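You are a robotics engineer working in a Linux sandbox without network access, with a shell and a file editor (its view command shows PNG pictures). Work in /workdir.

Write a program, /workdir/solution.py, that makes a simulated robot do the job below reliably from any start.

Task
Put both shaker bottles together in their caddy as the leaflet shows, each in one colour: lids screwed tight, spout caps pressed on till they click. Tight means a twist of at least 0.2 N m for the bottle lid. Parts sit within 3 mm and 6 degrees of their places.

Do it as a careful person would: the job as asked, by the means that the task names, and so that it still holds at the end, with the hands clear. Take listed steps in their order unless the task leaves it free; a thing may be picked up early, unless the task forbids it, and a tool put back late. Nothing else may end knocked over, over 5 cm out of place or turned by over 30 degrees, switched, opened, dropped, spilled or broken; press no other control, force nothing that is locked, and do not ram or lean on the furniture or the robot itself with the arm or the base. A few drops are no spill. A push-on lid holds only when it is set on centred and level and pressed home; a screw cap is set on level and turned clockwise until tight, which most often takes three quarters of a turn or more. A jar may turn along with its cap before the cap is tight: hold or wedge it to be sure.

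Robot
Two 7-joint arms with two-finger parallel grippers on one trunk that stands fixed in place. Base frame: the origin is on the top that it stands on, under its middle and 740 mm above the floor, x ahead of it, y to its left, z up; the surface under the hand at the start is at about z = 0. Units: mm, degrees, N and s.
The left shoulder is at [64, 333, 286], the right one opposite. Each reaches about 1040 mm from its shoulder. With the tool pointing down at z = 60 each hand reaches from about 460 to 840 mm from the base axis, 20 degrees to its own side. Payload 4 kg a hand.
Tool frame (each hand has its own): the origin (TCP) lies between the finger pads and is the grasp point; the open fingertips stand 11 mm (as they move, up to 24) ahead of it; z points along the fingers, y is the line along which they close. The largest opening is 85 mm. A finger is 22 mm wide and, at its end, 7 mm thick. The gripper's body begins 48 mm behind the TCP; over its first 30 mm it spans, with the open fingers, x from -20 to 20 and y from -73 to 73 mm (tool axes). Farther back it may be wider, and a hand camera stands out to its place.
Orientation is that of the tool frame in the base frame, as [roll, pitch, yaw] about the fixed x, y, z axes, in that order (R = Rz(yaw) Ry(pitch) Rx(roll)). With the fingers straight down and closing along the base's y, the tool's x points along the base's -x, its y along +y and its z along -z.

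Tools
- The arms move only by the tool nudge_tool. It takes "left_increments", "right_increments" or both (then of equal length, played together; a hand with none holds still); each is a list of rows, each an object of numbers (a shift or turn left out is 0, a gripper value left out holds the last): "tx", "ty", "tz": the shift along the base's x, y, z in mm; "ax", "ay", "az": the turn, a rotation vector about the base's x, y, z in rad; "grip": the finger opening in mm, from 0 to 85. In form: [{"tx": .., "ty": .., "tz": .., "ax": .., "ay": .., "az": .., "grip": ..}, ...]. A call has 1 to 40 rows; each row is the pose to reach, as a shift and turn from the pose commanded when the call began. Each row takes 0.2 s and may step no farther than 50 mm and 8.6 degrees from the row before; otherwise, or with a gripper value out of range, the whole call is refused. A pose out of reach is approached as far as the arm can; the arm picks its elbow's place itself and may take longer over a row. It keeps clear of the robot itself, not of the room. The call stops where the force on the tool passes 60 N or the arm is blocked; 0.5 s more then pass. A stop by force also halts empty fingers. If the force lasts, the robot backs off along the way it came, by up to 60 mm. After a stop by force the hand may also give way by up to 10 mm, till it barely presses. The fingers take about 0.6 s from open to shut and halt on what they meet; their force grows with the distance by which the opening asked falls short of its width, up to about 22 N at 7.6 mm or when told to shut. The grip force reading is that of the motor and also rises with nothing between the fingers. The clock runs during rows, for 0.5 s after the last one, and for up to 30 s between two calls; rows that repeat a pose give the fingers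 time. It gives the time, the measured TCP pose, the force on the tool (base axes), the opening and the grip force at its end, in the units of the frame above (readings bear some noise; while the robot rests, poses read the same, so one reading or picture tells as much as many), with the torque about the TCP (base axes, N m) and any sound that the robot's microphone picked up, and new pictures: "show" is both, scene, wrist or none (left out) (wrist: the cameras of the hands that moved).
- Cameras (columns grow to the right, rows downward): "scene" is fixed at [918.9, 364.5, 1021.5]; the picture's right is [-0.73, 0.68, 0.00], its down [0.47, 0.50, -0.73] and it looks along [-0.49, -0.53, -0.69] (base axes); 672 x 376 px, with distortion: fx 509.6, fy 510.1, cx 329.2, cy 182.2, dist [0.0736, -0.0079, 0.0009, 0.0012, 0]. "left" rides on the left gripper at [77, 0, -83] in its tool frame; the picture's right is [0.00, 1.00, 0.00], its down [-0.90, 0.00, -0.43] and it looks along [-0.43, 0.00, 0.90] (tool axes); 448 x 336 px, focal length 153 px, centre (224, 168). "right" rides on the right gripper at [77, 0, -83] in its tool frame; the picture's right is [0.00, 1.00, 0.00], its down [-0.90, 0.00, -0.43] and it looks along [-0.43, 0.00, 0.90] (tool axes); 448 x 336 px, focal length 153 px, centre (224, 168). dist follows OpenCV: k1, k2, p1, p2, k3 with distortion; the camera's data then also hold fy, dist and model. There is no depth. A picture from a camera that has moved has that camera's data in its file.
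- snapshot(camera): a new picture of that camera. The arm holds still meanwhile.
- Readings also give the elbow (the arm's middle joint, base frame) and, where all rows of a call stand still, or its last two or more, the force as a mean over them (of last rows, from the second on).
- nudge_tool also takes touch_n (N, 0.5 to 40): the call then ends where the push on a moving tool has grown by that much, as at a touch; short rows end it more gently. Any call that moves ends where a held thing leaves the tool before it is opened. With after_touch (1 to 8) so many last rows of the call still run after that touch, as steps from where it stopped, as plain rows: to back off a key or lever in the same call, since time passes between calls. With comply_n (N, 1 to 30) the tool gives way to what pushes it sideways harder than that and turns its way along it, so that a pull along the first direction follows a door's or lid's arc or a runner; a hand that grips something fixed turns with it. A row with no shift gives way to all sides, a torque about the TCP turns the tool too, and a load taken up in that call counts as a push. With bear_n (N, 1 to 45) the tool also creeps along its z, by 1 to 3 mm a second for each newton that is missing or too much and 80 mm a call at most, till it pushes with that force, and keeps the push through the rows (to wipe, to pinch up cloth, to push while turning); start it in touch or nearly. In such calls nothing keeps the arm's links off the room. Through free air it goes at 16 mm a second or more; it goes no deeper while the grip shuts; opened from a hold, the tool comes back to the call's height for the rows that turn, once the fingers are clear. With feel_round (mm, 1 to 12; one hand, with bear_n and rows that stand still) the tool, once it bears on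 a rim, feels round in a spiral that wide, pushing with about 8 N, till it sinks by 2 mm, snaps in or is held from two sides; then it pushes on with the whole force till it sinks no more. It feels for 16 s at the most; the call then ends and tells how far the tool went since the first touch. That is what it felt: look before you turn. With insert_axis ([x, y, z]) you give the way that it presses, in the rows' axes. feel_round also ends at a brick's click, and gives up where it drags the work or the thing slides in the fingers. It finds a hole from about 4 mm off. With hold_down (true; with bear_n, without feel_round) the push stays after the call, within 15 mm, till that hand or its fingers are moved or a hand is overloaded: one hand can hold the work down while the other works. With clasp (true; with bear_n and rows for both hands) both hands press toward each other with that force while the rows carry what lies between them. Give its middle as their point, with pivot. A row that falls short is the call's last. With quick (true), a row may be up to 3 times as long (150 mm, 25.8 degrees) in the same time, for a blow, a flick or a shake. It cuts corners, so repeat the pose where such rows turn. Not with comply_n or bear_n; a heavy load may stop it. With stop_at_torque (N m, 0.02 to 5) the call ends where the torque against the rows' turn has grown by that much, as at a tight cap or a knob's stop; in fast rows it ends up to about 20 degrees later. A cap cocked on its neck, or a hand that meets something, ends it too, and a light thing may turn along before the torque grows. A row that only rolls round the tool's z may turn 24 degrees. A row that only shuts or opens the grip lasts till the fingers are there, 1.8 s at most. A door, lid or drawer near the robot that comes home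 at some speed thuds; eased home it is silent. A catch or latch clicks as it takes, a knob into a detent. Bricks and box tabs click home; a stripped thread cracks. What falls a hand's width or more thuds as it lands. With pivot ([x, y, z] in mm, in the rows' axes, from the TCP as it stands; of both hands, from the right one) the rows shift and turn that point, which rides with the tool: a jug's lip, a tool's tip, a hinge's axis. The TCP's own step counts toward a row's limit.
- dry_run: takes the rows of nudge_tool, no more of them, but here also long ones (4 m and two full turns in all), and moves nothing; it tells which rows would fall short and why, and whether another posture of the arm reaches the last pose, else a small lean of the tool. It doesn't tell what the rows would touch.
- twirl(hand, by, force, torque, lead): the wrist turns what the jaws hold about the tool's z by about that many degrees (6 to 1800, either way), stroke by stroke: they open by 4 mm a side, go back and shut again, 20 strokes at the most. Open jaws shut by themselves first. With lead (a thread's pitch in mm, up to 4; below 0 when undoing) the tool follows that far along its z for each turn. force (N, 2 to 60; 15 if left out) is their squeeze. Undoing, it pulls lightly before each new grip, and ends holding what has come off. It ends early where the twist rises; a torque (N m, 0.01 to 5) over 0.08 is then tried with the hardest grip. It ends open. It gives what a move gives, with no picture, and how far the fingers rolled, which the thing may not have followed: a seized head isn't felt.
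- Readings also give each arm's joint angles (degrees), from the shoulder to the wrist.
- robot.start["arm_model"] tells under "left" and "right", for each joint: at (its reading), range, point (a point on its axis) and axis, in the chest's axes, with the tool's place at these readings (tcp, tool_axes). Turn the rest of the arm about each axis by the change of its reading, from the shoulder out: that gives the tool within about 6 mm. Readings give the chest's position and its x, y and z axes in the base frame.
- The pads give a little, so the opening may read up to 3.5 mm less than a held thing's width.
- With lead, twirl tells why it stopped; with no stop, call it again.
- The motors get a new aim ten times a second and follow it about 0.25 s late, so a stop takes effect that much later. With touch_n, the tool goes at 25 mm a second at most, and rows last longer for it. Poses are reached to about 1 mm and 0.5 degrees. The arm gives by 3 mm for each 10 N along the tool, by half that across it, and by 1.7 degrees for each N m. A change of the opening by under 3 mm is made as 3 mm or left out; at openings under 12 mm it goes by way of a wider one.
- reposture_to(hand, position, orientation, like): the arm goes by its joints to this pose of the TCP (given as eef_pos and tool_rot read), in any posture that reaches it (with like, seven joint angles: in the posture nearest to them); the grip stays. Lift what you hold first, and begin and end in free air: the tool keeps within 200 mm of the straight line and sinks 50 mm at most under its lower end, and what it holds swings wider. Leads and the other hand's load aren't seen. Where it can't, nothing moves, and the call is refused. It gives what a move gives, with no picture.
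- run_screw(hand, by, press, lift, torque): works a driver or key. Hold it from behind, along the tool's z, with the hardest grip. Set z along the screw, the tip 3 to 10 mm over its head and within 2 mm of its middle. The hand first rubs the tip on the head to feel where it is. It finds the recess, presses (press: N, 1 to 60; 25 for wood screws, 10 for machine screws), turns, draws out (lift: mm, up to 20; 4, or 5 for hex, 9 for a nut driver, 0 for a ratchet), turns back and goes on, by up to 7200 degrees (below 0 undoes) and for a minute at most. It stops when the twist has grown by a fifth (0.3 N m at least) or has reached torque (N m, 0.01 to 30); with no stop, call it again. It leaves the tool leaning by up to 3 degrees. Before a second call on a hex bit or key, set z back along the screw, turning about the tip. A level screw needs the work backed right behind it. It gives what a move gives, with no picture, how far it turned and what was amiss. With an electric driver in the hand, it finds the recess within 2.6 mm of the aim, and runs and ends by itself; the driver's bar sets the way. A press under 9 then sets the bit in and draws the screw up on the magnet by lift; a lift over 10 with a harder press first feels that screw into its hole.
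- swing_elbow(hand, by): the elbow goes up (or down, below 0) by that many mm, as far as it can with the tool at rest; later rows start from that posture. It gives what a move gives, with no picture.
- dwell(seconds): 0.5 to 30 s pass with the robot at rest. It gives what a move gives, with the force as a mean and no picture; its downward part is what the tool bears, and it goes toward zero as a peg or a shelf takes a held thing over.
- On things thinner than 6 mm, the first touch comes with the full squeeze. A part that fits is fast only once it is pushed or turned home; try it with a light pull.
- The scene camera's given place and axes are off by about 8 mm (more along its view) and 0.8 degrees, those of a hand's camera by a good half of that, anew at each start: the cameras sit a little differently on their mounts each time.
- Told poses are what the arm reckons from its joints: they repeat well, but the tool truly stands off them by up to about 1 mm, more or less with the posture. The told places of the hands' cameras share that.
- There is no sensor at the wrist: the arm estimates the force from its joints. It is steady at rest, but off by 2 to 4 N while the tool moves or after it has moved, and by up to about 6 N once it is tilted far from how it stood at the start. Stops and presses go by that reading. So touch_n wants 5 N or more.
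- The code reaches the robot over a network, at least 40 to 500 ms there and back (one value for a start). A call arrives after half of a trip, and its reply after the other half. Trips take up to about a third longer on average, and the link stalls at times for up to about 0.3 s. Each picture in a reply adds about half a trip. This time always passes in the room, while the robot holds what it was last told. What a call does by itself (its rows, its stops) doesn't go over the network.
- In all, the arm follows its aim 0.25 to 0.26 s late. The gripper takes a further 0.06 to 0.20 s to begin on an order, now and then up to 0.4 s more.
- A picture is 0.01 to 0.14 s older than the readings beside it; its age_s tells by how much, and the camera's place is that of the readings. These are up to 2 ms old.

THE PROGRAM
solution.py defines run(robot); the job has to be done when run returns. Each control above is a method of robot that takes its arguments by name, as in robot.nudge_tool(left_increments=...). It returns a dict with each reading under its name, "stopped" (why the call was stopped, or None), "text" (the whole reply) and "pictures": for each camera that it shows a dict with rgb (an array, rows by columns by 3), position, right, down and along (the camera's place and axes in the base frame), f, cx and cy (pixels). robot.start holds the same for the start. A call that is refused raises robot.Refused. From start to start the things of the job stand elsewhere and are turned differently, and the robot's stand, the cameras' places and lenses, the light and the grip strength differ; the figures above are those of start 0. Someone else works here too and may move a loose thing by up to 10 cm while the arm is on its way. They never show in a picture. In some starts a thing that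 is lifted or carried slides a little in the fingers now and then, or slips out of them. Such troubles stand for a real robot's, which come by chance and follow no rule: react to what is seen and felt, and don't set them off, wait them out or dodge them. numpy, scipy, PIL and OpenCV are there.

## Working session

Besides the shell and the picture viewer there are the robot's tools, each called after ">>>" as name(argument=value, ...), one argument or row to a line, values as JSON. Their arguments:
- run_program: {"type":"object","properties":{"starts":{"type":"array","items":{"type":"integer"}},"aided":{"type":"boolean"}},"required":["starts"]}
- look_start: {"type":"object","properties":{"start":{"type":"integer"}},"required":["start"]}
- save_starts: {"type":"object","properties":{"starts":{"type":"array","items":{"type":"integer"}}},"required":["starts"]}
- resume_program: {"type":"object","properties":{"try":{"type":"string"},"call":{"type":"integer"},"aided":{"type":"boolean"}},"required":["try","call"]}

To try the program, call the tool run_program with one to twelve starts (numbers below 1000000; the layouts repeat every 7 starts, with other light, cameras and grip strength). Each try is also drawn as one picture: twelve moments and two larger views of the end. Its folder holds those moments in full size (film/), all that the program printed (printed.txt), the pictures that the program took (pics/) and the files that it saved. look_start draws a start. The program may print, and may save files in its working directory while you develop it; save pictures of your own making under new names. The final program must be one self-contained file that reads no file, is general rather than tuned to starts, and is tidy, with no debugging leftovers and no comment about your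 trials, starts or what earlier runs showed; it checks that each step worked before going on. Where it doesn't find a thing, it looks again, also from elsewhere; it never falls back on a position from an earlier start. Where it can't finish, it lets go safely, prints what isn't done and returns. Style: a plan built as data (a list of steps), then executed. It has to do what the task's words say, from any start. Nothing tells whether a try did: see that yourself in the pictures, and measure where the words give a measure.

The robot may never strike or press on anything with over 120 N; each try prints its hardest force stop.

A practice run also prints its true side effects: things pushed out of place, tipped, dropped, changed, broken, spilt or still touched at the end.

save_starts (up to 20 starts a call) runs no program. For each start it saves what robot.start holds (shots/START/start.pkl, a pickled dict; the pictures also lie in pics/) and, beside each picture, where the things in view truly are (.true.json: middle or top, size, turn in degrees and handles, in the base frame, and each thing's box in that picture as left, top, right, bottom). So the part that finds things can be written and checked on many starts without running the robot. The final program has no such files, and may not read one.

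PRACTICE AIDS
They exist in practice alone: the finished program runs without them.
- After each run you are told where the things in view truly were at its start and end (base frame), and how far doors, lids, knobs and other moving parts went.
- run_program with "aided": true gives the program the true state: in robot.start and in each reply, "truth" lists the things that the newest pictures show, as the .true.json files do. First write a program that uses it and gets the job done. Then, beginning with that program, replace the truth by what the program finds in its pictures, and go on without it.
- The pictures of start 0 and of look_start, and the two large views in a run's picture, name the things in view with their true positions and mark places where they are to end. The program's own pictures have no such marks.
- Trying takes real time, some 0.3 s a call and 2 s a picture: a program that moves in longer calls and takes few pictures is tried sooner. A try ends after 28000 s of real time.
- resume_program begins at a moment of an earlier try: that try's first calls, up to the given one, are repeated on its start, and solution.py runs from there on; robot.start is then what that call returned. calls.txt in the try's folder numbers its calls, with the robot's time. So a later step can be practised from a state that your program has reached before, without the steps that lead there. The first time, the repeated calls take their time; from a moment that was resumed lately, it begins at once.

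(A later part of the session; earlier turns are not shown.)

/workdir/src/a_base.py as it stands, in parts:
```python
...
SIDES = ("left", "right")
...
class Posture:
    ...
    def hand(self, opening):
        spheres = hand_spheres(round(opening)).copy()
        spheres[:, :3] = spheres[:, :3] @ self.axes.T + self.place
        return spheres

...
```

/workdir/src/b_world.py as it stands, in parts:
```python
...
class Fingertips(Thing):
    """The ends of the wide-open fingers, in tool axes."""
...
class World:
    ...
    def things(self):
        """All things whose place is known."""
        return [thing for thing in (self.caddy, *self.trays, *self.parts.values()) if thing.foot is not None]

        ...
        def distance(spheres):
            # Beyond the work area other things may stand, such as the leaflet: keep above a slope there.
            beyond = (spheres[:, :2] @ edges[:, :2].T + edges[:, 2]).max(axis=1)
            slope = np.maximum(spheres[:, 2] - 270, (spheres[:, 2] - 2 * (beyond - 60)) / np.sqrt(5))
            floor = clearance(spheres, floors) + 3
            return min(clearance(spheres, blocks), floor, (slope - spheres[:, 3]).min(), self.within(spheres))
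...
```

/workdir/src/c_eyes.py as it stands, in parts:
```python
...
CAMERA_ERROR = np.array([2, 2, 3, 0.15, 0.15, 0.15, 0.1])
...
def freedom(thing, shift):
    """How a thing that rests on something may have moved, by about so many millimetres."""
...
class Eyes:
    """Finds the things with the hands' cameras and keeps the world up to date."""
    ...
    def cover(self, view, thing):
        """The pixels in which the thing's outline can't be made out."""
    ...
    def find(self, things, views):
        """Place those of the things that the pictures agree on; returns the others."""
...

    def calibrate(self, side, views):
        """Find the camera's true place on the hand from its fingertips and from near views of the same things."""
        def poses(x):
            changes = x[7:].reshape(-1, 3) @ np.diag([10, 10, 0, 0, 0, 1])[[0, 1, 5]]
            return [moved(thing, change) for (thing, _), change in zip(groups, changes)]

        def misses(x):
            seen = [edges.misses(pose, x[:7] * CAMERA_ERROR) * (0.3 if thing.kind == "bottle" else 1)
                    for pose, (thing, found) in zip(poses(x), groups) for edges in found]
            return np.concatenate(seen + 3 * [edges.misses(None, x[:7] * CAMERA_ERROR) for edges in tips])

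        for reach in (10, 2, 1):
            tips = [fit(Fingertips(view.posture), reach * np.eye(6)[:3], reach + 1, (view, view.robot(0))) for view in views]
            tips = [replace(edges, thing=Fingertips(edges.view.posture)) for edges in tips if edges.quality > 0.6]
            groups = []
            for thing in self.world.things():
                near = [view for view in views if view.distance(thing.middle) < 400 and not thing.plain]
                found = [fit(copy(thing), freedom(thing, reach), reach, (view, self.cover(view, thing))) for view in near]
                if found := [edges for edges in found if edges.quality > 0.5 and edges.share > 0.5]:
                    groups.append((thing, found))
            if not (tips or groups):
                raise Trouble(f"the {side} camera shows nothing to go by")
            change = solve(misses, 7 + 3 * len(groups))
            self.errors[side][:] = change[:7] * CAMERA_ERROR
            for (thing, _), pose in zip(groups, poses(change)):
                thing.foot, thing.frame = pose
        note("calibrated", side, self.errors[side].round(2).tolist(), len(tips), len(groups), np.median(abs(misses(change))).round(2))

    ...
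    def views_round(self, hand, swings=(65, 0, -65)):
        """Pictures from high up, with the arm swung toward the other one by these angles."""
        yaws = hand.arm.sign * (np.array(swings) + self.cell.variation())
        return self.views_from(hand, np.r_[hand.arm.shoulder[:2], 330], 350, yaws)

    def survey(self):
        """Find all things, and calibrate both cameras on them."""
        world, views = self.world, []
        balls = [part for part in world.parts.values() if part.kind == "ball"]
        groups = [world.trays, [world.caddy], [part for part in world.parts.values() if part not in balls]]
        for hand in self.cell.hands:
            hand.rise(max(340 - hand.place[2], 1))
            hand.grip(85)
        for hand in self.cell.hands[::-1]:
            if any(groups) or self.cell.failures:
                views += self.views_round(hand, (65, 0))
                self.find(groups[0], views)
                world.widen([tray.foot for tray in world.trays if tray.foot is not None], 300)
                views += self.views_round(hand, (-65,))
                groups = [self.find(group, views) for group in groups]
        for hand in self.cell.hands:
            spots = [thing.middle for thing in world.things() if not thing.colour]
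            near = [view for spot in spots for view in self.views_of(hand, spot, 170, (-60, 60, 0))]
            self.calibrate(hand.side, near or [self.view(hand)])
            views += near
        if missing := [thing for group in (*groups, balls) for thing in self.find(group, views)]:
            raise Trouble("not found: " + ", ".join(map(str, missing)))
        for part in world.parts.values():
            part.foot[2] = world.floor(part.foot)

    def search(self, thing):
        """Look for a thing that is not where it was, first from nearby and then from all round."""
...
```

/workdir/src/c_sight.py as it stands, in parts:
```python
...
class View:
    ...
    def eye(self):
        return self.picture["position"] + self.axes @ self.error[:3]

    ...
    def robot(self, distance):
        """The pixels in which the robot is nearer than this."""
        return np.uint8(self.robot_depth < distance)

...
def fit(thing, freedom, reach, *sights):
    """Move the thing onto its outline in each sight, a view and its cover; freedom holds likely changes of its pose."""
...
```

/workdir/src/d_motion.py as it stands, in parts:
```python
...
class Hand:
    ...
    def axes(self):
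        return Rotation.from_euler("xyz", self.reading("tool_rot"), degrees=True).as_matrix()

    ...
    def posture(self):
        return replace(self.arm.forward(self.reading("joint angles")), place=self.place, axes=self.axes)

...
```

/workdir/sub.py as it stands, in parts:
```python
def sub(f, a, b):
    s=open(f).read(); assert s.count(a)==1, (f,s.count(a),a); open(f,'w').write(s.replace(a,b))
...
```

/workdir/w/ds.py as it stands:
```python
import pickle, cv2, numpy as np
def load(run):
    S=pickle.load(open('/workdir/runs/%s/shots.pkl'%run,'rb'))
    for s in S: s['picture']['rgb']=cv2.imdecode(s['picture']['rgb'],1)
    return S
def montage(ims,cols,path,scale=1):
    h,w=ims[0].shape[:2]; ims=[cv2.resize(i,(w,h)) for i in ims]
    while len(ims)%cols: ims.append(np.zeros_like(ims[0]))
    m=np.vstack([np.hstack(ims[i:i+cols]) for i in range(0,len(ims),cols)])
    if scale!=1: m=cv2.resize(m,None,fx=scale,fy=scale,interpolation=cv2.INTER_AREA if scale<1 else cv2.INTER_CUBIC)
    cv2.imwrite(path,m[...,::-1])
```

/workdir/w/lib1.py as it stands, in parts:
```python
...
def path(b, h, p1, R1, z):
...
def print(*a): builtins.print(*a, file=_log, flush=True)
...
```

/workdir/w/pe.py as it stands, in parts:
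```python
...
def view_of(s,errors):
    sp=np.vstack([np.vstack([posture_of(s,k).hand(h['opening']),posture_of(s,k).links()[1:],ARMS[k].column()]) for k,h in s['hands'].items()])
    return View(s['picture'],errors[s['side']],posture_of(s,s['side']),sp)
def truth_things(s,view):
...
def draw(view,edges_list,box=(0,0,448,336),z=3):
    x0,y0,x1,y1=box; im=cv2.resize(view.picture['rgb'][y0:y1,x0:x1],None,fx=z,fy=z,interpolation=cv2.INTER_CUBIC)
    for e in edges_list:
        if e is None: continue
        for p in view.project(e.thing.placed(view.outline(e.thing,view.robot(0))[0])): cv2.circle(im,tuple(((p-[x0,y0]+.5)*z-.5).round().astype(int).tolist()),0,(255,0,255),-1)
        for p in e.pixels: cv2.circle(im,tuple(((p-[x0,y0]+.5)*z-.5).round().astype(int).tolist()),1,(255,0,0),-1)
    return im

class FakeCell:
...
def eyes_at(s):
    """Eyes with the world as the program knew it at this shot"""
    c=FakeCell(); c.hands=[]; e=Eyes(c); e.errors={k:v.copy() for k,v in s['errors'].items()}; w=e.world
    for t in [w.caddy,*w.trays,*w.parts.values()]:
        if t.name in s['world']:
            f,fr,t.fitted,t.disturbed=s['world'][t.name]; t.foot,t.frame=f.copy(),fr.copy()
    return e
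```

View /workdir/w/a.png

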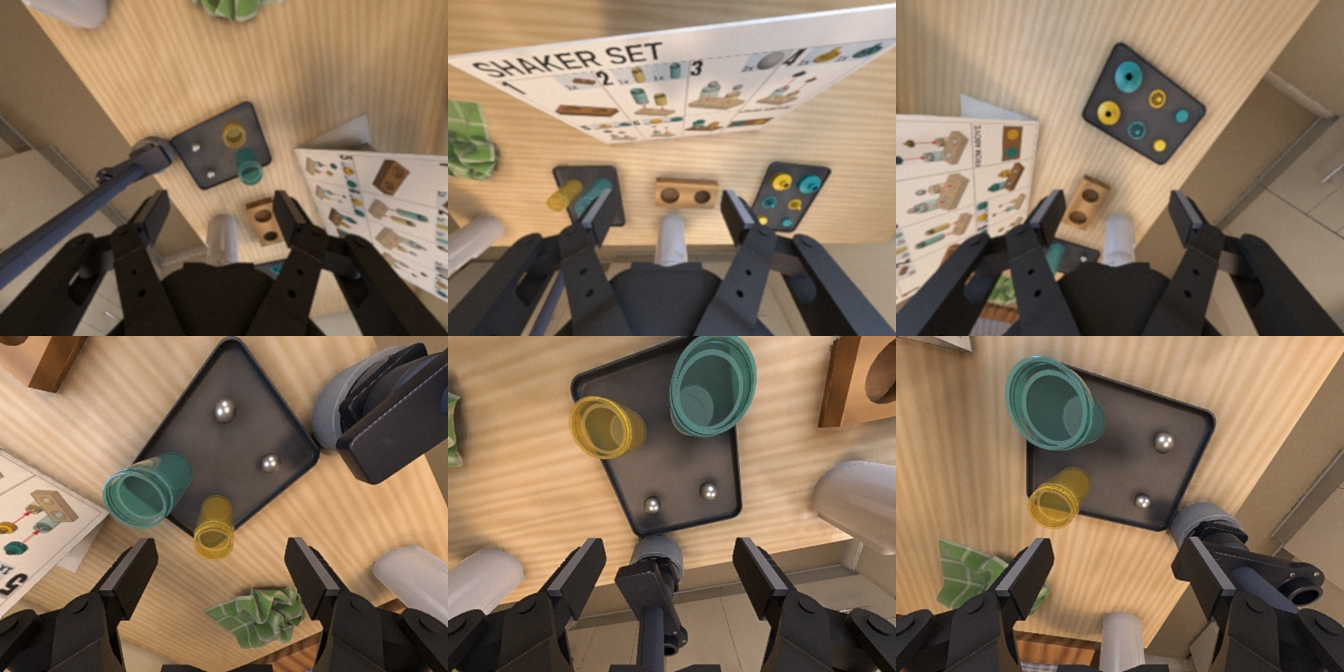

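```bash
cd /workdir/w; cat > x1.py <<'E'
from pe import *
S=load('030_start65')
e=eyes_at(S[5]); views=[view_of(s,e.errors) for s in S[3:6]]
ims=[]
for view in views:
    for reach in (10,):
        t=Fingertips(view.posture); ed=fit(t, reach*np.eye(6)[:3], reach+1,(view,view.robot(0)))
        print('tips',round(ed.quality,2),ed.share,len(ed.points),ed.sought,(t.foot-view.posture.place)@view.posture.axes)
        eds=[ed]
        for thing in e.world.things():
            if view.distance(thing.middle)<400 and not thing.plain:
                g=copy(thing); ed=fit(g,freedom(thing,reach),reach,(view,e.cover(view,thing))); print('  ',thing,round(ed.quality,2),round(ed.share,2),g.foot); eds.append(ed)
        ims.append(draw(view,eds,z=2))
montage(ims,2,'a.png')
E
python x1.py
```

```text
tips 0.44 1.0 51 77 [  3.99   0.96 -12.32]
   caddy 0.24 0.14 [ 212.97 -381.42    0.  ]
   lid tray 0.48 0.76 [171.11 -83.37   0.  ]
   yellow bottle 0.43 1.0 [229.05 -29.51   4.  ]
   teal bottle 0.31 1.0 [ 229.35 -122.34    4.  ]
tips 0.42 1.0 47 75 [  3.94   0.33 -12.27]
   caddy 0.24 0.26 [ 215.32 -376.48    0.  ]
   lid tray 0.41 0.83 [173.76 -78.3    0.  ]
   yellow bottle 0.4 1.0 [234.62 -21.48   4.  ]
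   teal bottle 0.16 1.0 [ 233.72 -115.38    4.  ]
tips 0.19 1.0 21 70 [-4.22  0.77 -7.48]
   caddy 0.0 0.0 [ 212.21 -373.75    0.  ]
   lid tray 0.47 0.93 [175.43 -82.57   0.  ]
   yellow bottle 0.45 0.98 [236.41 -21.3    4.  ]
   teal bottle 0.18 1.0 [ 232.98 -114.7     4.  ]
```

View /workdir/w/a.png

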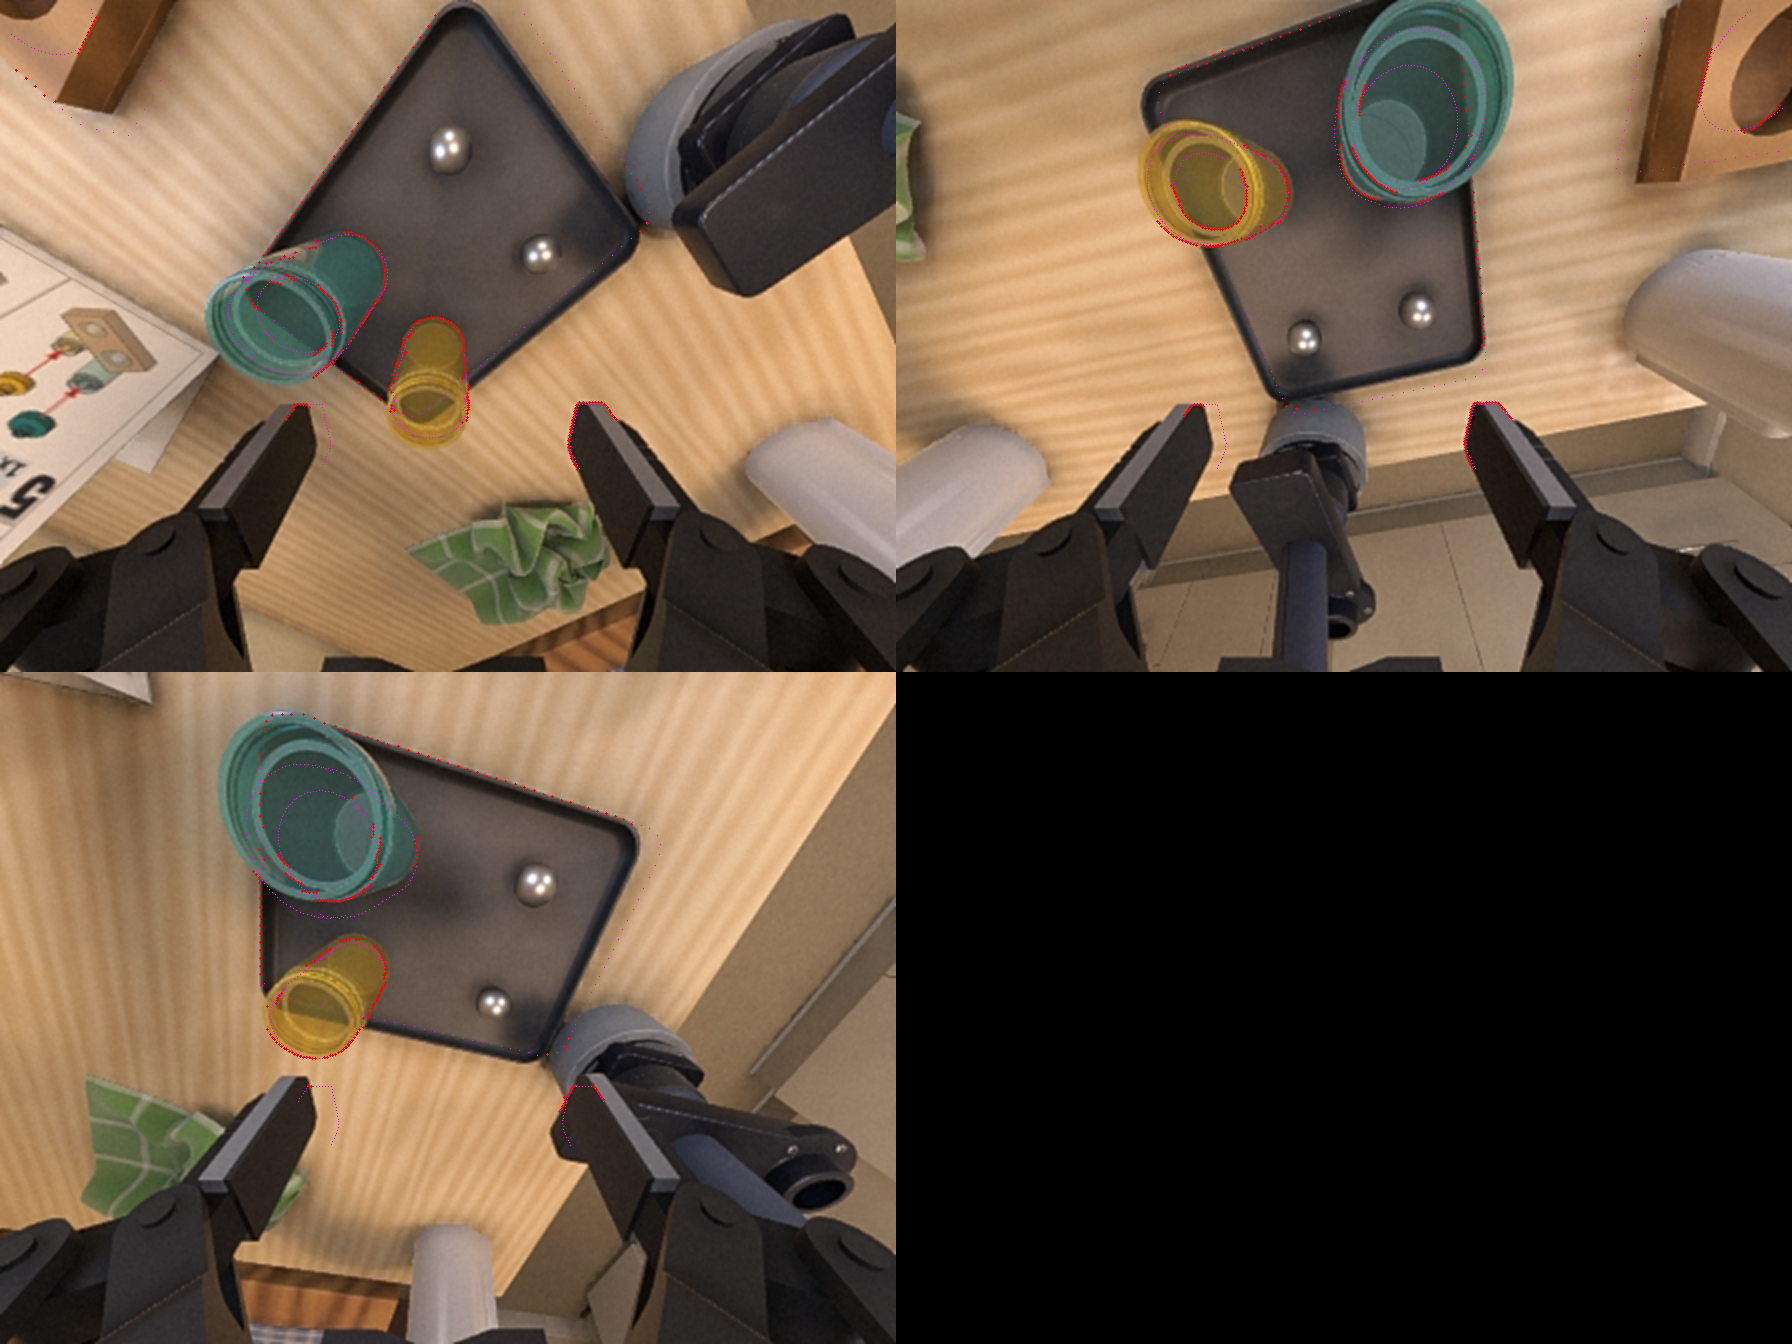

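```bash
cd /workdir; grep -h calibrated runs/02[4-9]_*/log.txt runs/030_*/log.txt | sed 's/.*calibrated//' | sort -u | python -c "
import sys,re,numpy as np
R=[eval(re.search(r'\[.*\]',l).group()) for l in sys.stdin]
R=np.array(R);np.set_printoptions(precision=2,suppress=True)
print(len(R),R.mean(0),R.std(0),abs(R).max(0)); print(np.sort(R[:,2]))"; grep -h "found.*tray" runs/02[89]_*/log.txt runs/030_*/log.txt | cut -c1-80 | head -70
```

```text
78 [-0.15  0.52  0.18 -0.04  0.    0.04 -0.16] [3.07 3.38 5.6  0.26 0.26 0.28 0.08] [ 6.88  8.69 15.57  0.7   0.66  0.63  0.35]
[-10.09  -8.91  -8.71  -7.62  -7.28  -6.89  -6.62  -6.26  -6.13  -5.95
  -5.8   -5.17  -5.09  -4.96  -4.89  -4.76  -4.48  -4.36  -4.32  -4.25
  -4.24  -4.22  -4.    -3.96  -3.6   -3.39  -3.26  -3.02  -2.98  -2.84
  -2.79  -2.31  -1.85  -1.63  -1.36  -1.23  -0.96  -0.92  -0.78  -0.69
  -0.38  -0.32  -0.29   0.1    0.61   0.96   1.07   1.93   1.97   2.1
   2.21   2.61   3.21   3.22   3.26   3.27   3.36   3.56   3.74   3.83
   3.98   4.58   5.1    5.14   5.28   5.29   5.56   6.28   6.51   8.68
   8.73   9.88  10.28  11.11  11.3   11.43  11.52  15.57]
  31.4 #17 found bottle tray 0.71 [ 223.2 -624.8    0. ] [0. 0. 1.]
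  31.4 #17 found lid tray 0.69 [216.7 -15.3   0. ] [0. 0. 1.]
  33.3 #18 found bottle tray 0.79 [ 276.3 -583.7    0. ] [0. 0. 1.]
  33.3 #18 found lid tray 0.77 [279.7  44.4   0. ] [0. 0. 1.]
  30.0 #17 found lid tray 0.62 [238.3 -19.7   0. ] [0. 0. 1.]
  30.0 #17 found bottle tray 0.57 [ 219.3 -637.6    0. ] [0. 0. 1.]
 274.1 #133 found bottle tray 0.67 [ 208.3 -657.1    0. ] [0. 0. 1.]
  31.6 #18 found bottle tray 0.77 [174.7 -77.4   0. ] [0. 0. 1.]
  31.6 #18 found lid tray 0.7 [ 164.5 -701.4    0. ] [0. 0. 1.]
  34.5 #18 found lid tray 0.57 [215.9  -4.2   0. ] [0. 0. 1.]
  34.5 #18 found bottle tray 0.56 [ 234.6 -632.5    0. ] [0. 0. 1.]
  38.6 #17 found bottle tray 0.63 [ 213.7 -623.2    0. ] [0. 0. 1.]
  38.6 #17 found lid tray 0.61 [210.5 -27.3   0. ] [0. 0. 1.]
  32.4 #17 found lid tray 0.82 [283.9  49.9   0. ] [0. 0. 1.]
  32.4 #17 found bottle tray 0.78 [ 276.1 -590.     0. ] [0. 0. 1.]
  31.4 #18 found lid tray 0.85 [244.9 -16.6   0. ] [0. 0. 1.]
  31.4 #18 found bottle tray 0.81 [ 219. -648.    0.] [0. 0. 1.]
  33.2 #18 found bottle tray 0.8 [ 238.2 -646.3    0. ] [0. 0. 1.]
  33.2 #18 found lid tray 0.76 [232.5  -2.1   0. ] [0. 0. 1.]
  33.7 #17 found lid tray 0.57 [211.5  -5.3   0. ] [0. 0. 1.]
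  33.7 #17 found bottle tray 0.5 [ 232.8 -640.     0. ] [0. 0. 1.]
  31.5 #17 found bottle tray 0.84 [175.5 -75.2   0. ] [0. 0. 1.]
  31.5 #17 found lid tray 0.83 [ 161.1 -706.8    0. ] [0. 0. 1.]
  33.8 #17 found bottle tray 0.66 [ 229.5 -637.1    0. ] [0. 0. 1.]
  33.8 #17 found lid tray 0.6 [216.3  -7.9   0. ] [0. 0. 1.]
  33.4 #18 found lid tray 0.85 [217.8 -10.2   0. ] [0. 0. 1.]
  33.4 #18 found bottle tray 0.83 [ 228.1 -625.2    0. ] [0. 0. 1.]
  31.4 #17 found lid tray 0.86 [285.7  51.3   0. ] [0. 0. 1.]
  31.4 #17 found bottle tray 0.84 [ 281.  -594.1    0. ] [0. 0. 1.]
  34.1 #17 found lid tray 0.81 [245.1 -22.3   0. ] [0. 0. 1.]
  34.1 #17 found bottle tray 0.8 [ 225.8 -651.     0. ] [0. 0. 1.]
  31.7 #17 found lid tray 0.84 [223.3  -5.7   0. ] [0. 0. 1.]
  31.7 #17 found bottle tray 0.83 [ 226.2 -639.4    0. ] [0. 0. 1.]
  34.0 #15 found bottle tray 0.63 [ 218.  -632.1    0. ] [0. 0. 1.]
  34.0 #15 found lid tray 0.58 [210.3 -27.2   0. ] [0. 0. 1.]
  45.6 #19 found bottle tray 0.63 [ 214.  -623.2    0. ] [0. 0. 1.]
  45.6 #19 found lid tray 0.62 [210.3 -27.2   0. ] [0. 0. 1.]
  29.1 #16 found lid tray 0.74 [232.1  -2.1   0. ] [0. 0. 1.]
  29.1 #16 found bottle tray 0.72 [ 231.1 -639.2    0. ] [0. 0. 1.]
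  38.7 #20 found bottle tray 0.8 [ 238.4 -646.4    0. ] [0. 0. 1.]
  38.7 #20 found lid tray 0.75 [232.1  -2.1   0. ] [0. 0. 1.]
  29.2 #16 found lid tray 0.84 [218.1  -9.8   0. ] [0. 0. 1.]
  29.2 #16 found bottle tray 0.68 [ 227.6 -625.     0. ] [0. 0. 1.]
  39.0 #20 found lid tray 0.85 [218.1  -9.8   0. ] [0. 0. 1.]
  39.0 #20 found bottle tray 0.82 [ 227.6 -625.     0. ] [0. 0. 1.]
  30.0 #15 found lid tray 0.81 [250.7 -13.8   0. ] [0. 0. 1.]
  30.0 #15 found bottle tray 0.68 [ 226.2 -650.8    0. ] [0. 0. 1.]
  40.1 #19 found lid tray 0.81 [250.7 -13.8   0. ] [0. 0. 1.]
  40.1 #19 found bottle tray 0.8 [ 226.2 -650.8    0. ] [0. 0. 1.]
  29.8 #16 found lid tray 0.66 [204.5  -3.8   0. ] [0. 0. 1.]
  29.8 #16 found bottle tray 0.58 [ 226.1 -625.9    0. ] [0. 0. 1.]
  39.8 #20 found lid tray 0.67 [204.5  -3.8   0. ] [0. 0. 1.]
  39.8 #20 found bottle tray 0.61 [ 226.1 -625.9    0. ] [0. 0. 1.]
  29.6 #16 found bottle tray 0.81 [179.7 -72.2   0. ] [0. 0. 1.]
  29.6 #16 found lid tray 0.7 [ 166.5 -711.5    0. ] [0. 0. 1.]
  39.5 #20 found bottle tray 0.83 [179.7 -72.2   0. ] [0. 0. 1.]
  39.5 #20 found lid tray 0.83 [ 166.5 -711.5    0. ] [0. 0. 1.]
  31.7 #16 found lid tray 0.82 [214.5  -5.4   0. ] [0. 0. 1.]
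  31.7 #16 found bottle tray 0.67 [ 229.  -639.6    0. ] [0. 0. 1.]
  42.0 #20 found lid tray 0.83 [214.5  -5.4   0. ] [0. 0. 1.]
  42.0 #20 found bottle tray 0.79 [ 229.  -639.6    0. ] [0. 0. 1.]
  30.8 #15 found lid tray 0.82 [221.1 -11.6   0. ] [0. 0. 1.]
  30.8 #15 found bottle tray 0.73 [ 225.4 -629.6    0. ] [0. 0. 1.]
  41.3 #19 found lid tray 0.83 [221.1 -11.6   0. ] [0. 0. 1.]
  41.3 #19 found bottle tray 0.82 [ 228.1 -631.3    0. ] [0. 0. 1.]
  30.9 #15 found bottle tray 0.58 [ 281.  -589.5    0. ] [0. 0. 1.]
  30.9 #15 found lid tray 0.51 [283.5  46.4   0. ] [0. 0. 1.]
  41.2 #19 found bottle tray 0.57 [ 281.  -589.5    0. ] [0. 0. 1.]
  41.2 #19 found lid tray 0.52 [283.5  46.4   0. ] [0. 0. 1.]
  26.9 #15 found lid tray 0.78 [245.6 -13.1   0. ] [0. 0. 1.]
```

```bash
cd /workdir; cat sub.py; cp -r src w/src_ctx8a; python - <<'E'
from sub import *
sub(C,'''    def calibrate(self, side, views):
''','''    def align(self, side, views):
        """Find roughly how the camera is shifted on the hand from how its fingertips show."""
        rated = [(0.6, np.zeros(3))]
        for view, depth in product(views[:4], range(-18, 19, 6)):
            tips = Fingertips(view.posture)
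            tips.foot = tips.foot + depth * view.axes[:, 2]
            quality = fit(tips, 5 * np.eye(6)[:3], 14, (view, view.robot(0))).quality
            rated.append((quality, (view.posture.place - tips.foot) @ view.axes))
        self.errors[side][:3] += max(rated, key=lambda item: item[0])[1]
        note("aligned", side, self.errors[side].round(1).tolist(), round(max(item[0] for item in rated), 2))

    def calibrate(self, side, views):
''')
E
cd w; cat > x2.py <<'E'
from pe import *
import glob, os
from multiprocessing import Pool
def one(run):
    global note
    S=load(run); out=run
    for side in SIDES:
        own=[s for s in S if s['side']==side and 'survey' in s['tag']]
        if not own: continue
        own=own[:2] if side=='right' else own[:4]
        c=FakeCell(); c.hands=[]; e=Eyes(c); log=[]
        note=lambda *a: log.append(a)
        t=time.time(); e.align(side,[view_of(s,e.errors) for s in own])
        out+=' | %s q %.2f %s d %s %.1fs'%(side[0],log[0][-1],e.errors[side][:3].round(1),(e.errors[side]-S[-1]['errors'][side])[:3].round(1),time.time()-t)
    return out
if __name__=='__main__':
    runs=[os.path.basename(d) for p in sys.argv[1:] for d in sorted(glob.glob('../runs/'+p))]
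    for r in Pool(2).imap(one,runs): print(r,flush=True)
E
python x2.py '024_*' '028_*' '029_*' '030_*'; nproc
```

```text
def sub(f, a, b):
    s=open(f).read(); assert s.count(a)==1, (f,s.count(a),a); open(f,'w').write(s.replace(a,b))
A,B,S,C,D,E=['/workdir/src/%s.py'%n for n in ('a_base','b_world','c_sight','c_eyes','d_motion','e_skills')]
2multiprocessing.pool.RemoteTraceback: 
"""
Traceback (most recent call last):
  File "/workdir/w/x2.py", line 14, in one
    out+=' | %s q %.2f %s d %s %.1fs'%(side[0],log[0][-1],e.errors[side][:3].round(1),(e.errors[side]-S[-1]['errors'][side])[:3].round(1),time.time()-t)
                                               ~~~^^^
IndexError: list index out of range
"""

The above exception was the direct cause of the following exception:

Traceback (most recent call last):
  File "/workdir/w/x2.py", line 18, in <module>
    for r in Pool(2).imap(one,runs): print(r,flush=True)
             ~~~~~~~~~~~~^^^^^^^^^^
IndexError: list index out of range
```

```bash
cd /workdir/w; sed -i 's/        note=lambda \*a: log.append(a)/        import pe; pe.note=lambda *a: log.append(a)/; /global note/d' x2.py; python x2.py '024_*' '028_*' '029_*' '030_*'
```

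```text
024_start0 | l q 0.78 [-4.5  0.6  6.3] d [0.2 0.1 0. ] 0.1s | r q 0.96 [-1.6  0.5 -3.3] d [ 0.   0.2 -0.4] 0.1s
024_start29 | l q 0.97 [-2.2  4.1  6.7] d [ 0.3 -1.1  0.2] 0.1s | r q 0.95 [ 4.3  0.8 -3.6] d [0.4 0.4 0.3] 0.1s
024_start30 | l q 0.96 [ 4.8 -5.  -9.5] d [ 0.6 -0.8 -0.5] 0.1s | r q 0.93 [ 0.7  3.6 -1. ] d [-0.5  0.6 -0.2] 0.1s
024_start31 | l q 0.95 [-1.3  4.6  5.6] d [0.1 0.1 0.1] 0.1s | r q 0.83 [-2.6 -6.4  8.4] d [ 0.3 -0.1 -0.3] 0.1s
024_start32 | l q 0.94 [0.4 6.  9.7] d [ 0.1 -0.4 -0.6] 0.1s | r q 0.90 [ 4.   1.3 -4.1] d [ 1.  -0.5  0.1] 0.1s
024_start33 | l q 0.86 [-0.   5.3 -0.3] d [0.2 0.5 0. ] 0.2s | r q 0.92 [1.6 1.9 5. ] d [-1.  -0.1 -0.1] 0.1s
024_start34 | l q 0.96 [-1.4  3.8 -4.2] d [-0.2  0.2  0.2] 0.1s | r q 0.94 [ 3.4 -0.3  0. ] d [-0.3  1.3 -0.6] 0.1s
024_start7 | l q 0.94 [ 1.7 -3.6 -2.2] d [ 0.7 -1.2  0.6] 0.1s | r q 0.92 [ 0.5 -3.3  3.1] d [-0.5  0.1 -0.2] 0.1s
028_start39 | l q 0.87 [-4.4 -2.   4.2] d [1.2 0.7 0.2] 0.1s | r q 0.93 [ 2.8  0.7 -3.2] d [-0.2  0.4 -0.1] 0.1s
028_start40 | l q 0.96 [-0.9 -3.5 -5.8] d [ 0.1 -1.2  0. ] 0.2s | r q 0.89 [ 2.1 -6.3 -3.9] d [-0.4 -0.  -0.3] 0.1s
028_start41 | l q 0.88 [-5.2 -4.6 -3.2] d [-0.2 -1.   0.1] 0.1s | r q 0.92 [-1.1 -3.1 -8.5] d [ 0.4  0.3 -0.9] 0.1s
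028_start44 | l q 0.92 [ 4.8 -2.6 -6.2] d [ 0.8 -0.  -0.3] 0.1s | r q 0.84 [ 0.4 -2.3 -1.3] d [ 0.4  0.5 -0.1] 0.1s
029_start45 | l q 0.92 [-0.7  0.  14.3] d [ 0.6  0.3 -1.3] 0.1s | r q 0.94 [ 1.4  5.2 -2.2] d [-0.1 -0.4  0.1] 0.1s
029_start46 | l q 0.95 [ 2.2  0.2 -4.2] d [0.4 0.4 0.1] 0.1s | r q 0.92 [-2.7 -2.4 -6.6] d [-1.3 -1.3 -0.5] 0.1s
029_start47 | l q 0.96 [-1.6  1.3 -1.4] d [-0.2 -0.4  0.2] 0.2s | r q 0.93 [-2.8 -1.9 -1.2] d [ 0.8  0.7 -0.3] 0.1s
029_start48 | l q 0.90 [ 6.5 -4.9  2.2] d [ 0.1 -0.2 -0. ] 0.1s | r q 0.92 [ 1.7 -0.7  1.6] d [-0.1 -0.4 -0.3] 0.1s
029_start49 | l q 0.81 [-7.   8.6 -4.3] d [-0.2  0.2  0.4] 0.2s | r q 0.88 [ 4.9  4.3 10. ] d [-0.1 -0.4 -1.1] 0.1s
029_start50 | l q 0.95 [-2.7 -0.3 -4.3] d [-0.2  1.  -0.3] 0.2s | r q 0.94 [ 2.6  6.9 -5.3] d [ 1.2  0.6 -0.4] 0.1s
029_start51 | l q 0.93 [-6.4  3.  -6.9] d [-1.   0.2 -0.1] 0.1s | r q 0.94 [-4.7  0.4  2.2] d [ 0.3 -0.5  0.1] 0.1s
029_start52 | l q 0.96 [2.4 2.6 1.8] d [-0.8  0.7 -0.2] 0.1s | r q 0.94 [ 2.1  1.8 -3.1] d [-0.4  0.3 -0.1] 0.1s
029_start53 | l q 0.89 [-4.1  0.7 10.7] d [ 0.9 -0.3 -0.8] 0.1s | r q 0.95 [1.9 1.8 3.5] d [ 0.7 -0.3 -0.3] 0.1s
029_start54 | l q 0.97 [ 0.4 -1.3  3.4] d [-0.6 -0.1 -0.2] 0.2s | r q 0.92 [-1.   0.1  2.9] d [ 0.   0.6 -0.3] 0.1s
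029_start55 | l q 0.94 [-2.7  0.2  3.5] d [-1.4  0.   0.3] 0.1s | r q 0.93 [-5.2  0.6  0.9] d [-0.5  0.9 -0.2] 0.1s
029_start56 | l q 0.97 [ 4.7  1.5 -3.8] d [-0.1  0.8 -0.4] 0.1s | r q 0.92 [-0.  -4.4  0.2] d [ 0.3 -0.3  0.1] 0.1s
030_start46 | l q 0.95 [ 2.4  0.  -4.7] d [ 0.   0.1 -0.2] 0.1s | r q 0.93 [-2.  -1.9 -6.3] d [-0.6 -0.8 -0.1] 0.1s
030_start49 | l q 0.80 [-7.   8.6 -4.4] d [-0.1 -0.  -0.1] 0.2s | r q 0.89 [ 5.5  4.  10.4] d [ 0.9 -0.8 -1. ] 0.1s
030_start53 | l q 0.89 [-3.9  0.8 10.5] d [ 1.3 -0.3 -0.8] 0.1s | r q 0.92 [1.8 2.4 3.5] d [ 0.4  0.5 -0.2] 0.1s
030_start55 | l q 0.93 [-2.2 -0.1  3.5] d [-1.2 -0.2  0.2] 0.1s | r q 0.95 [-5.2 -0.1  0.4] d [-0.7  0.4 -0.6] 0.1s
030_start57 | l q 0.93 [ -2.8   1.  -10.6] d [ 0.5 -1.6 -0.5] 0.1s | r q 0.94 [ 0.9 -0.9 -7.1] d [ 1.  -0.1 -0.4] 0.1s
030_start58 | l q 0.91 [-0.7 -5.1 -1.6] d [-0.1 -1.1  0.2] 0.1s | r q 0.94 [2.4 2.8 3.5] d [-1.  -0.4  0.1] 0.1s
030_start59 | l q 0.93 [-1.2 -2.3 -0.7] d [-0.1 -0.3  0.2] 0.1s | r q 0.94 [4.1 0.2 2.5] d [-0.8 -0.3 -0.2] 0.1s
030_start60 | l q 0.90 [-1.7  1.6  4.8] d [-0.   0.   0.2] 0.1s | r q 0.88 [ 2.  -0.4  5.2] d [-0.3  1.  -0. ] 0.1s
030_start61 | l q 0.98 [ 2.1  2.4 -5.4] d [ 0.   0.3 -0.2] 0.2s | r q 0.93 [-3.   1.2 -8.1] d [-0.7  0.9 -0.8] 0.1s
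030_start62 | l q 0.98 [-0.4 -2.  -5.1] d [-0.3  0.   0. ] 0.1s | r q 0.91 [-1.7  0.3 -0.5] d [ 0.4  0.5 -0.1] 0.1s
030_start63 | l q 0.96 [-0.3 -2.9 -1.8] d [ 0.9  1.  -0.5] 0.2s | r q 0.86 [-1.2  6.3 -5.1] d [ 0.1  0.7 -0.2] 0.1s
030_start65 | l q 0.95 [ 2.2 -0.5 17.3] d [ 2.2 -0.5 17.3] 0.2s | r q 0.90 [ 1.4  3.8 -7.2] d [ 1.4  3.8 -7.2] 0.1s
```

```bash
cd /workdir; python - <<'E'
from sub import *
sub(C,'range(-18, 19, 6)','range(-24, 25, 6)')
sub(C,'''            seen = [edges.misses(pose, x[:7] * CAMERA_ERROR) * (0.3 if thing.kind == "bottle" else 1)
                    for pose, (thing, found) in zip(poses(x), groups) for edges in found]
            return np.concatenate(seen + 3 * [edges.misses(None, x[:7] * CAMERA_ERROR) for edges in tips])

        for reach''','''            error = rough + x[:7] * CAMERA_ERROR
            seen = [edges.misses(pose, error) * (0.3 if thing.kind == "bottle" else 1)
                    for pose, (thing, found) in zip(poses(x), groups) for edges in found]
            return np.concatenate(seen + 3 * [edges.misses(None, error) for edges in tips])

        self.align(side, views)
        rough = self.errors[side].copy()
        for reach''')
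sub(C,'self.errors[side][:] = change[:7] * CAMERA_ERROR','self.errors[side][:] = rough + change[:7] * CAMERA_ERROR')
sub(C,'''                views += self.views_round(hand, (65, 0))
''','''                views += (far := list(self.views_round(hand, (65, 0))))
                self.align(hand.side, far)
''')
E
cd w; cat > x3.py <<'E'
"""whole survey replay"""
from pe import *
import glob, os, pe
from multiprocessing import Pool
def one(run):
    S=load(run); own=[]
    for s in S:
        if 'survey' not in s['tag'] or (own and s['call']-own[-1]['call']>13): break
        own.append(s)
    if not own[0]['truth']: return ''
    c=FakeCell(); c.hands=[]; e=Eyes(c); w=e.world; log=[]; pe.note=lambda *a: log.append(a)
    V=[(s,view_of(s,e.errors)) for s in own]
    far=[v for s,v in V if s['hands'][s['side']]['place'][2]>300 and s['side']=='right'][:3]
    T={}
    for s in S[:12]:
        for t in truth_things(s,view_of(s,e.errors)): T.setdefault(t.name,t)
    e.align('right',far[:2])
    balls=[p for p in w.parts.values() if p.kind=='ball']
    groups=[w.trays,[w.caddy],[p for p in w.parts.values() if p.kind!='ball']]
    groups=[e.find(g,far) for g in groups]; views=list(far)
    q=[a[2] for a in log if a[0]=='found']
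    for side in SIDES:
        near=[v for s,v in V if s['side']==side and s['hands'][side]['place'][2]<250]
        if near: e.calibrate(side,near)
        views+=near
    miss=[t for g in (*groups,balls) for t in e.find(g,views)]
    err=[]
    for th in w.things():
        key=[t for t in T.values() if t.name==th.name or th.kind=='ball'==t.kind]
        if key: err.append(min(np.linalg.norm((th.foot-k.foot)[:2]) for k in key))
    return '%s trays %s min %.2f miss %s err %s | d %s %s'%(run,q[:3],min(q),list(map(str,miss)),np.round(sorted(err)[-4:],1),*[(e.errors[k]-S[-1]['errors'][k])[:6].round(1) for k in SIDES])
if __name__=='__main__':
    runs=[os.path.basename(d) for p in sys.argv[1:] for d in sorted(glob.glob('../runs/'+p))]
    for r in Pool(2).imap(one,runs): print(r,flush=True)
E
time python x3.py '030_*' '029_start4[578]'
```

```text
030_start46 trays [np.float64(0.77), np.float64(0.76), np.float64(0.75)] min 0.56 miss [] err [1.6 1.6 2.4 8.5] | d [ 0.2 -0.  -0.2 -0.  -0.   0. ] [-0.1 -0.1 -0.5 -0.  -0.   0. ]
030_start49 trays [np.float64(0.78), np.float64(0.76), np.float64(0.7)] min 0.53 miss [] err [1.2 1.2 3.1 6.5] | d [-0.4  0.5 -0.4  0.1  0.   0. ] [-0.5 -0.6 -1.  -0.1  0.1  0. ]
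030_start53 trays [np.float64(0.84), np.float64(0.79), np.float64(0.78)] min 0.63 miss [] err [1.2 1.2 1.5 7.5] | d [ 0.5 -0.2 -0.9 -0.1 -0.  -0.1] [-0.  -0.1 -0.1 -0.   0.  -0. ]
030_start55 trays [np.float64(0.8), np.float64(0.8), np.float64(0.74)] min 0.62 miss [] err [1.3 1.6 2.3 4.2] | d [ 0.   0.  -0.1 -0.   0.  -0. ] [-0. -0. -0. -0.  0. -0.]
030_start57 trays [np.float64(0.82), np.float64(0.81), np.float64(0.73)] min 0.63 miss [] err [0.8 1.1 1.5 1.6] | d [-0.4  0.3 -0.9  0.   0.   0. ] [-0.  -0.1 -0.4 -0.   0.   0. ]
030_start58 trays [np.float64(0.8), np.float64(0.79), np.float64(0.69)] min 0.59 miss [] err [1.  1.1 2.  7. ] | d [-0.  -0.1 -0.1 -0.  -0.   0. ] [-0.1 -0.1 -0.  -0.   0.   0. ]
030_start59 trays [np.float64(0.76), np.float64(0.73), np.float64(0.71)] min 0.53 miss [] err [1.  1.4 3.9 5.5] | d [-0. -0. -0. -0.  0. -0.] [-0.1  0.   0.  -0.   0.   0. ]
030_start60 trays [np.float64(0.84), np.float64(0.82), np.float64(0.79)] min 0.65 miss [] err [1.3 1.5 1.5 1.7] | d [ 0.  -0.  -0.1 -0.   0.   0. ] [-0.1  0.1 -0.2  0.   0.   0. ]
030_start61 trays [np.float64(0.84), np.float64(0.82), np.float64(0.69)] min 0.60 miss [] err [0.6 1.2 2.4 4.5] | d [ 0.2  0.1 -0.3  0.  -0.   0. ] [-0.3 -0.  -0.6 -0.   0.  -0. ]
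030_start62 trays [np.float64(0.81), np.float64(0.76), np.float64(0.73)] min 0.65 miss [] err [1.1 1.1 1.3 2. ] | d [-0.  -0.1 -0.3 -0.   0.  -0. ] [-0. -0.  0.  0.  0.  0.]
030_start63 trays [np.float64(0.78), np.float64(0.75), np.float64(0.73)] min 0.55 miss [] err [0.9 1.1 1.5 6.4] | d [-0.  -0.1  0.  -0.   0.  -0. ] [-0.   0.3 -0.3  0.   0.  -0. ]
030_start65 trays [np.float64(0.67), np.float64(0.67), np.float64(0.6)] min 0.46 miss [] err [ 1.8  1.8  3.  89.7] | d [ 2.3  0.1 17.1  0.3 -0.1  0.2] [ 1.4  3.8 -7.2  0.   0.   0. ]
029_start45 trays [np.float64(0.71), np.float64(0.7), np.float64(0.7)] min 0.53 miss [] err [ 1.   5.2  6.8 90. ] | d [ 0.2 -0.  -1.7 -0.1 -0.  -0.1] [ 0.   0.2 -0.1  0.   0.  -0. ]
029_start47 trays [np.float64(0.83), np.float64(0.79), np.float64(0.64)] min 0.64 miss [] err [ 1.8  2.2  7.4 91.4] | d [-0.1  0.  -0.1 -0.   0.  -0. ] [-0.1 -0.   0.  -0.   0.  -0. ]
029_start48 trays [np.float64(0.81), np.float64(0.8), np.float64(0.75)] min 0.68 miss [] err [ 1.3  2.1  2.6 90.2] | d [-0.1  0.1 -0.1  0.   0.   0. ] [-0. -0. -0.  0.  0.  0.]
real	2m7.709s
user	3m59.697s
sys	0m3.365s
```

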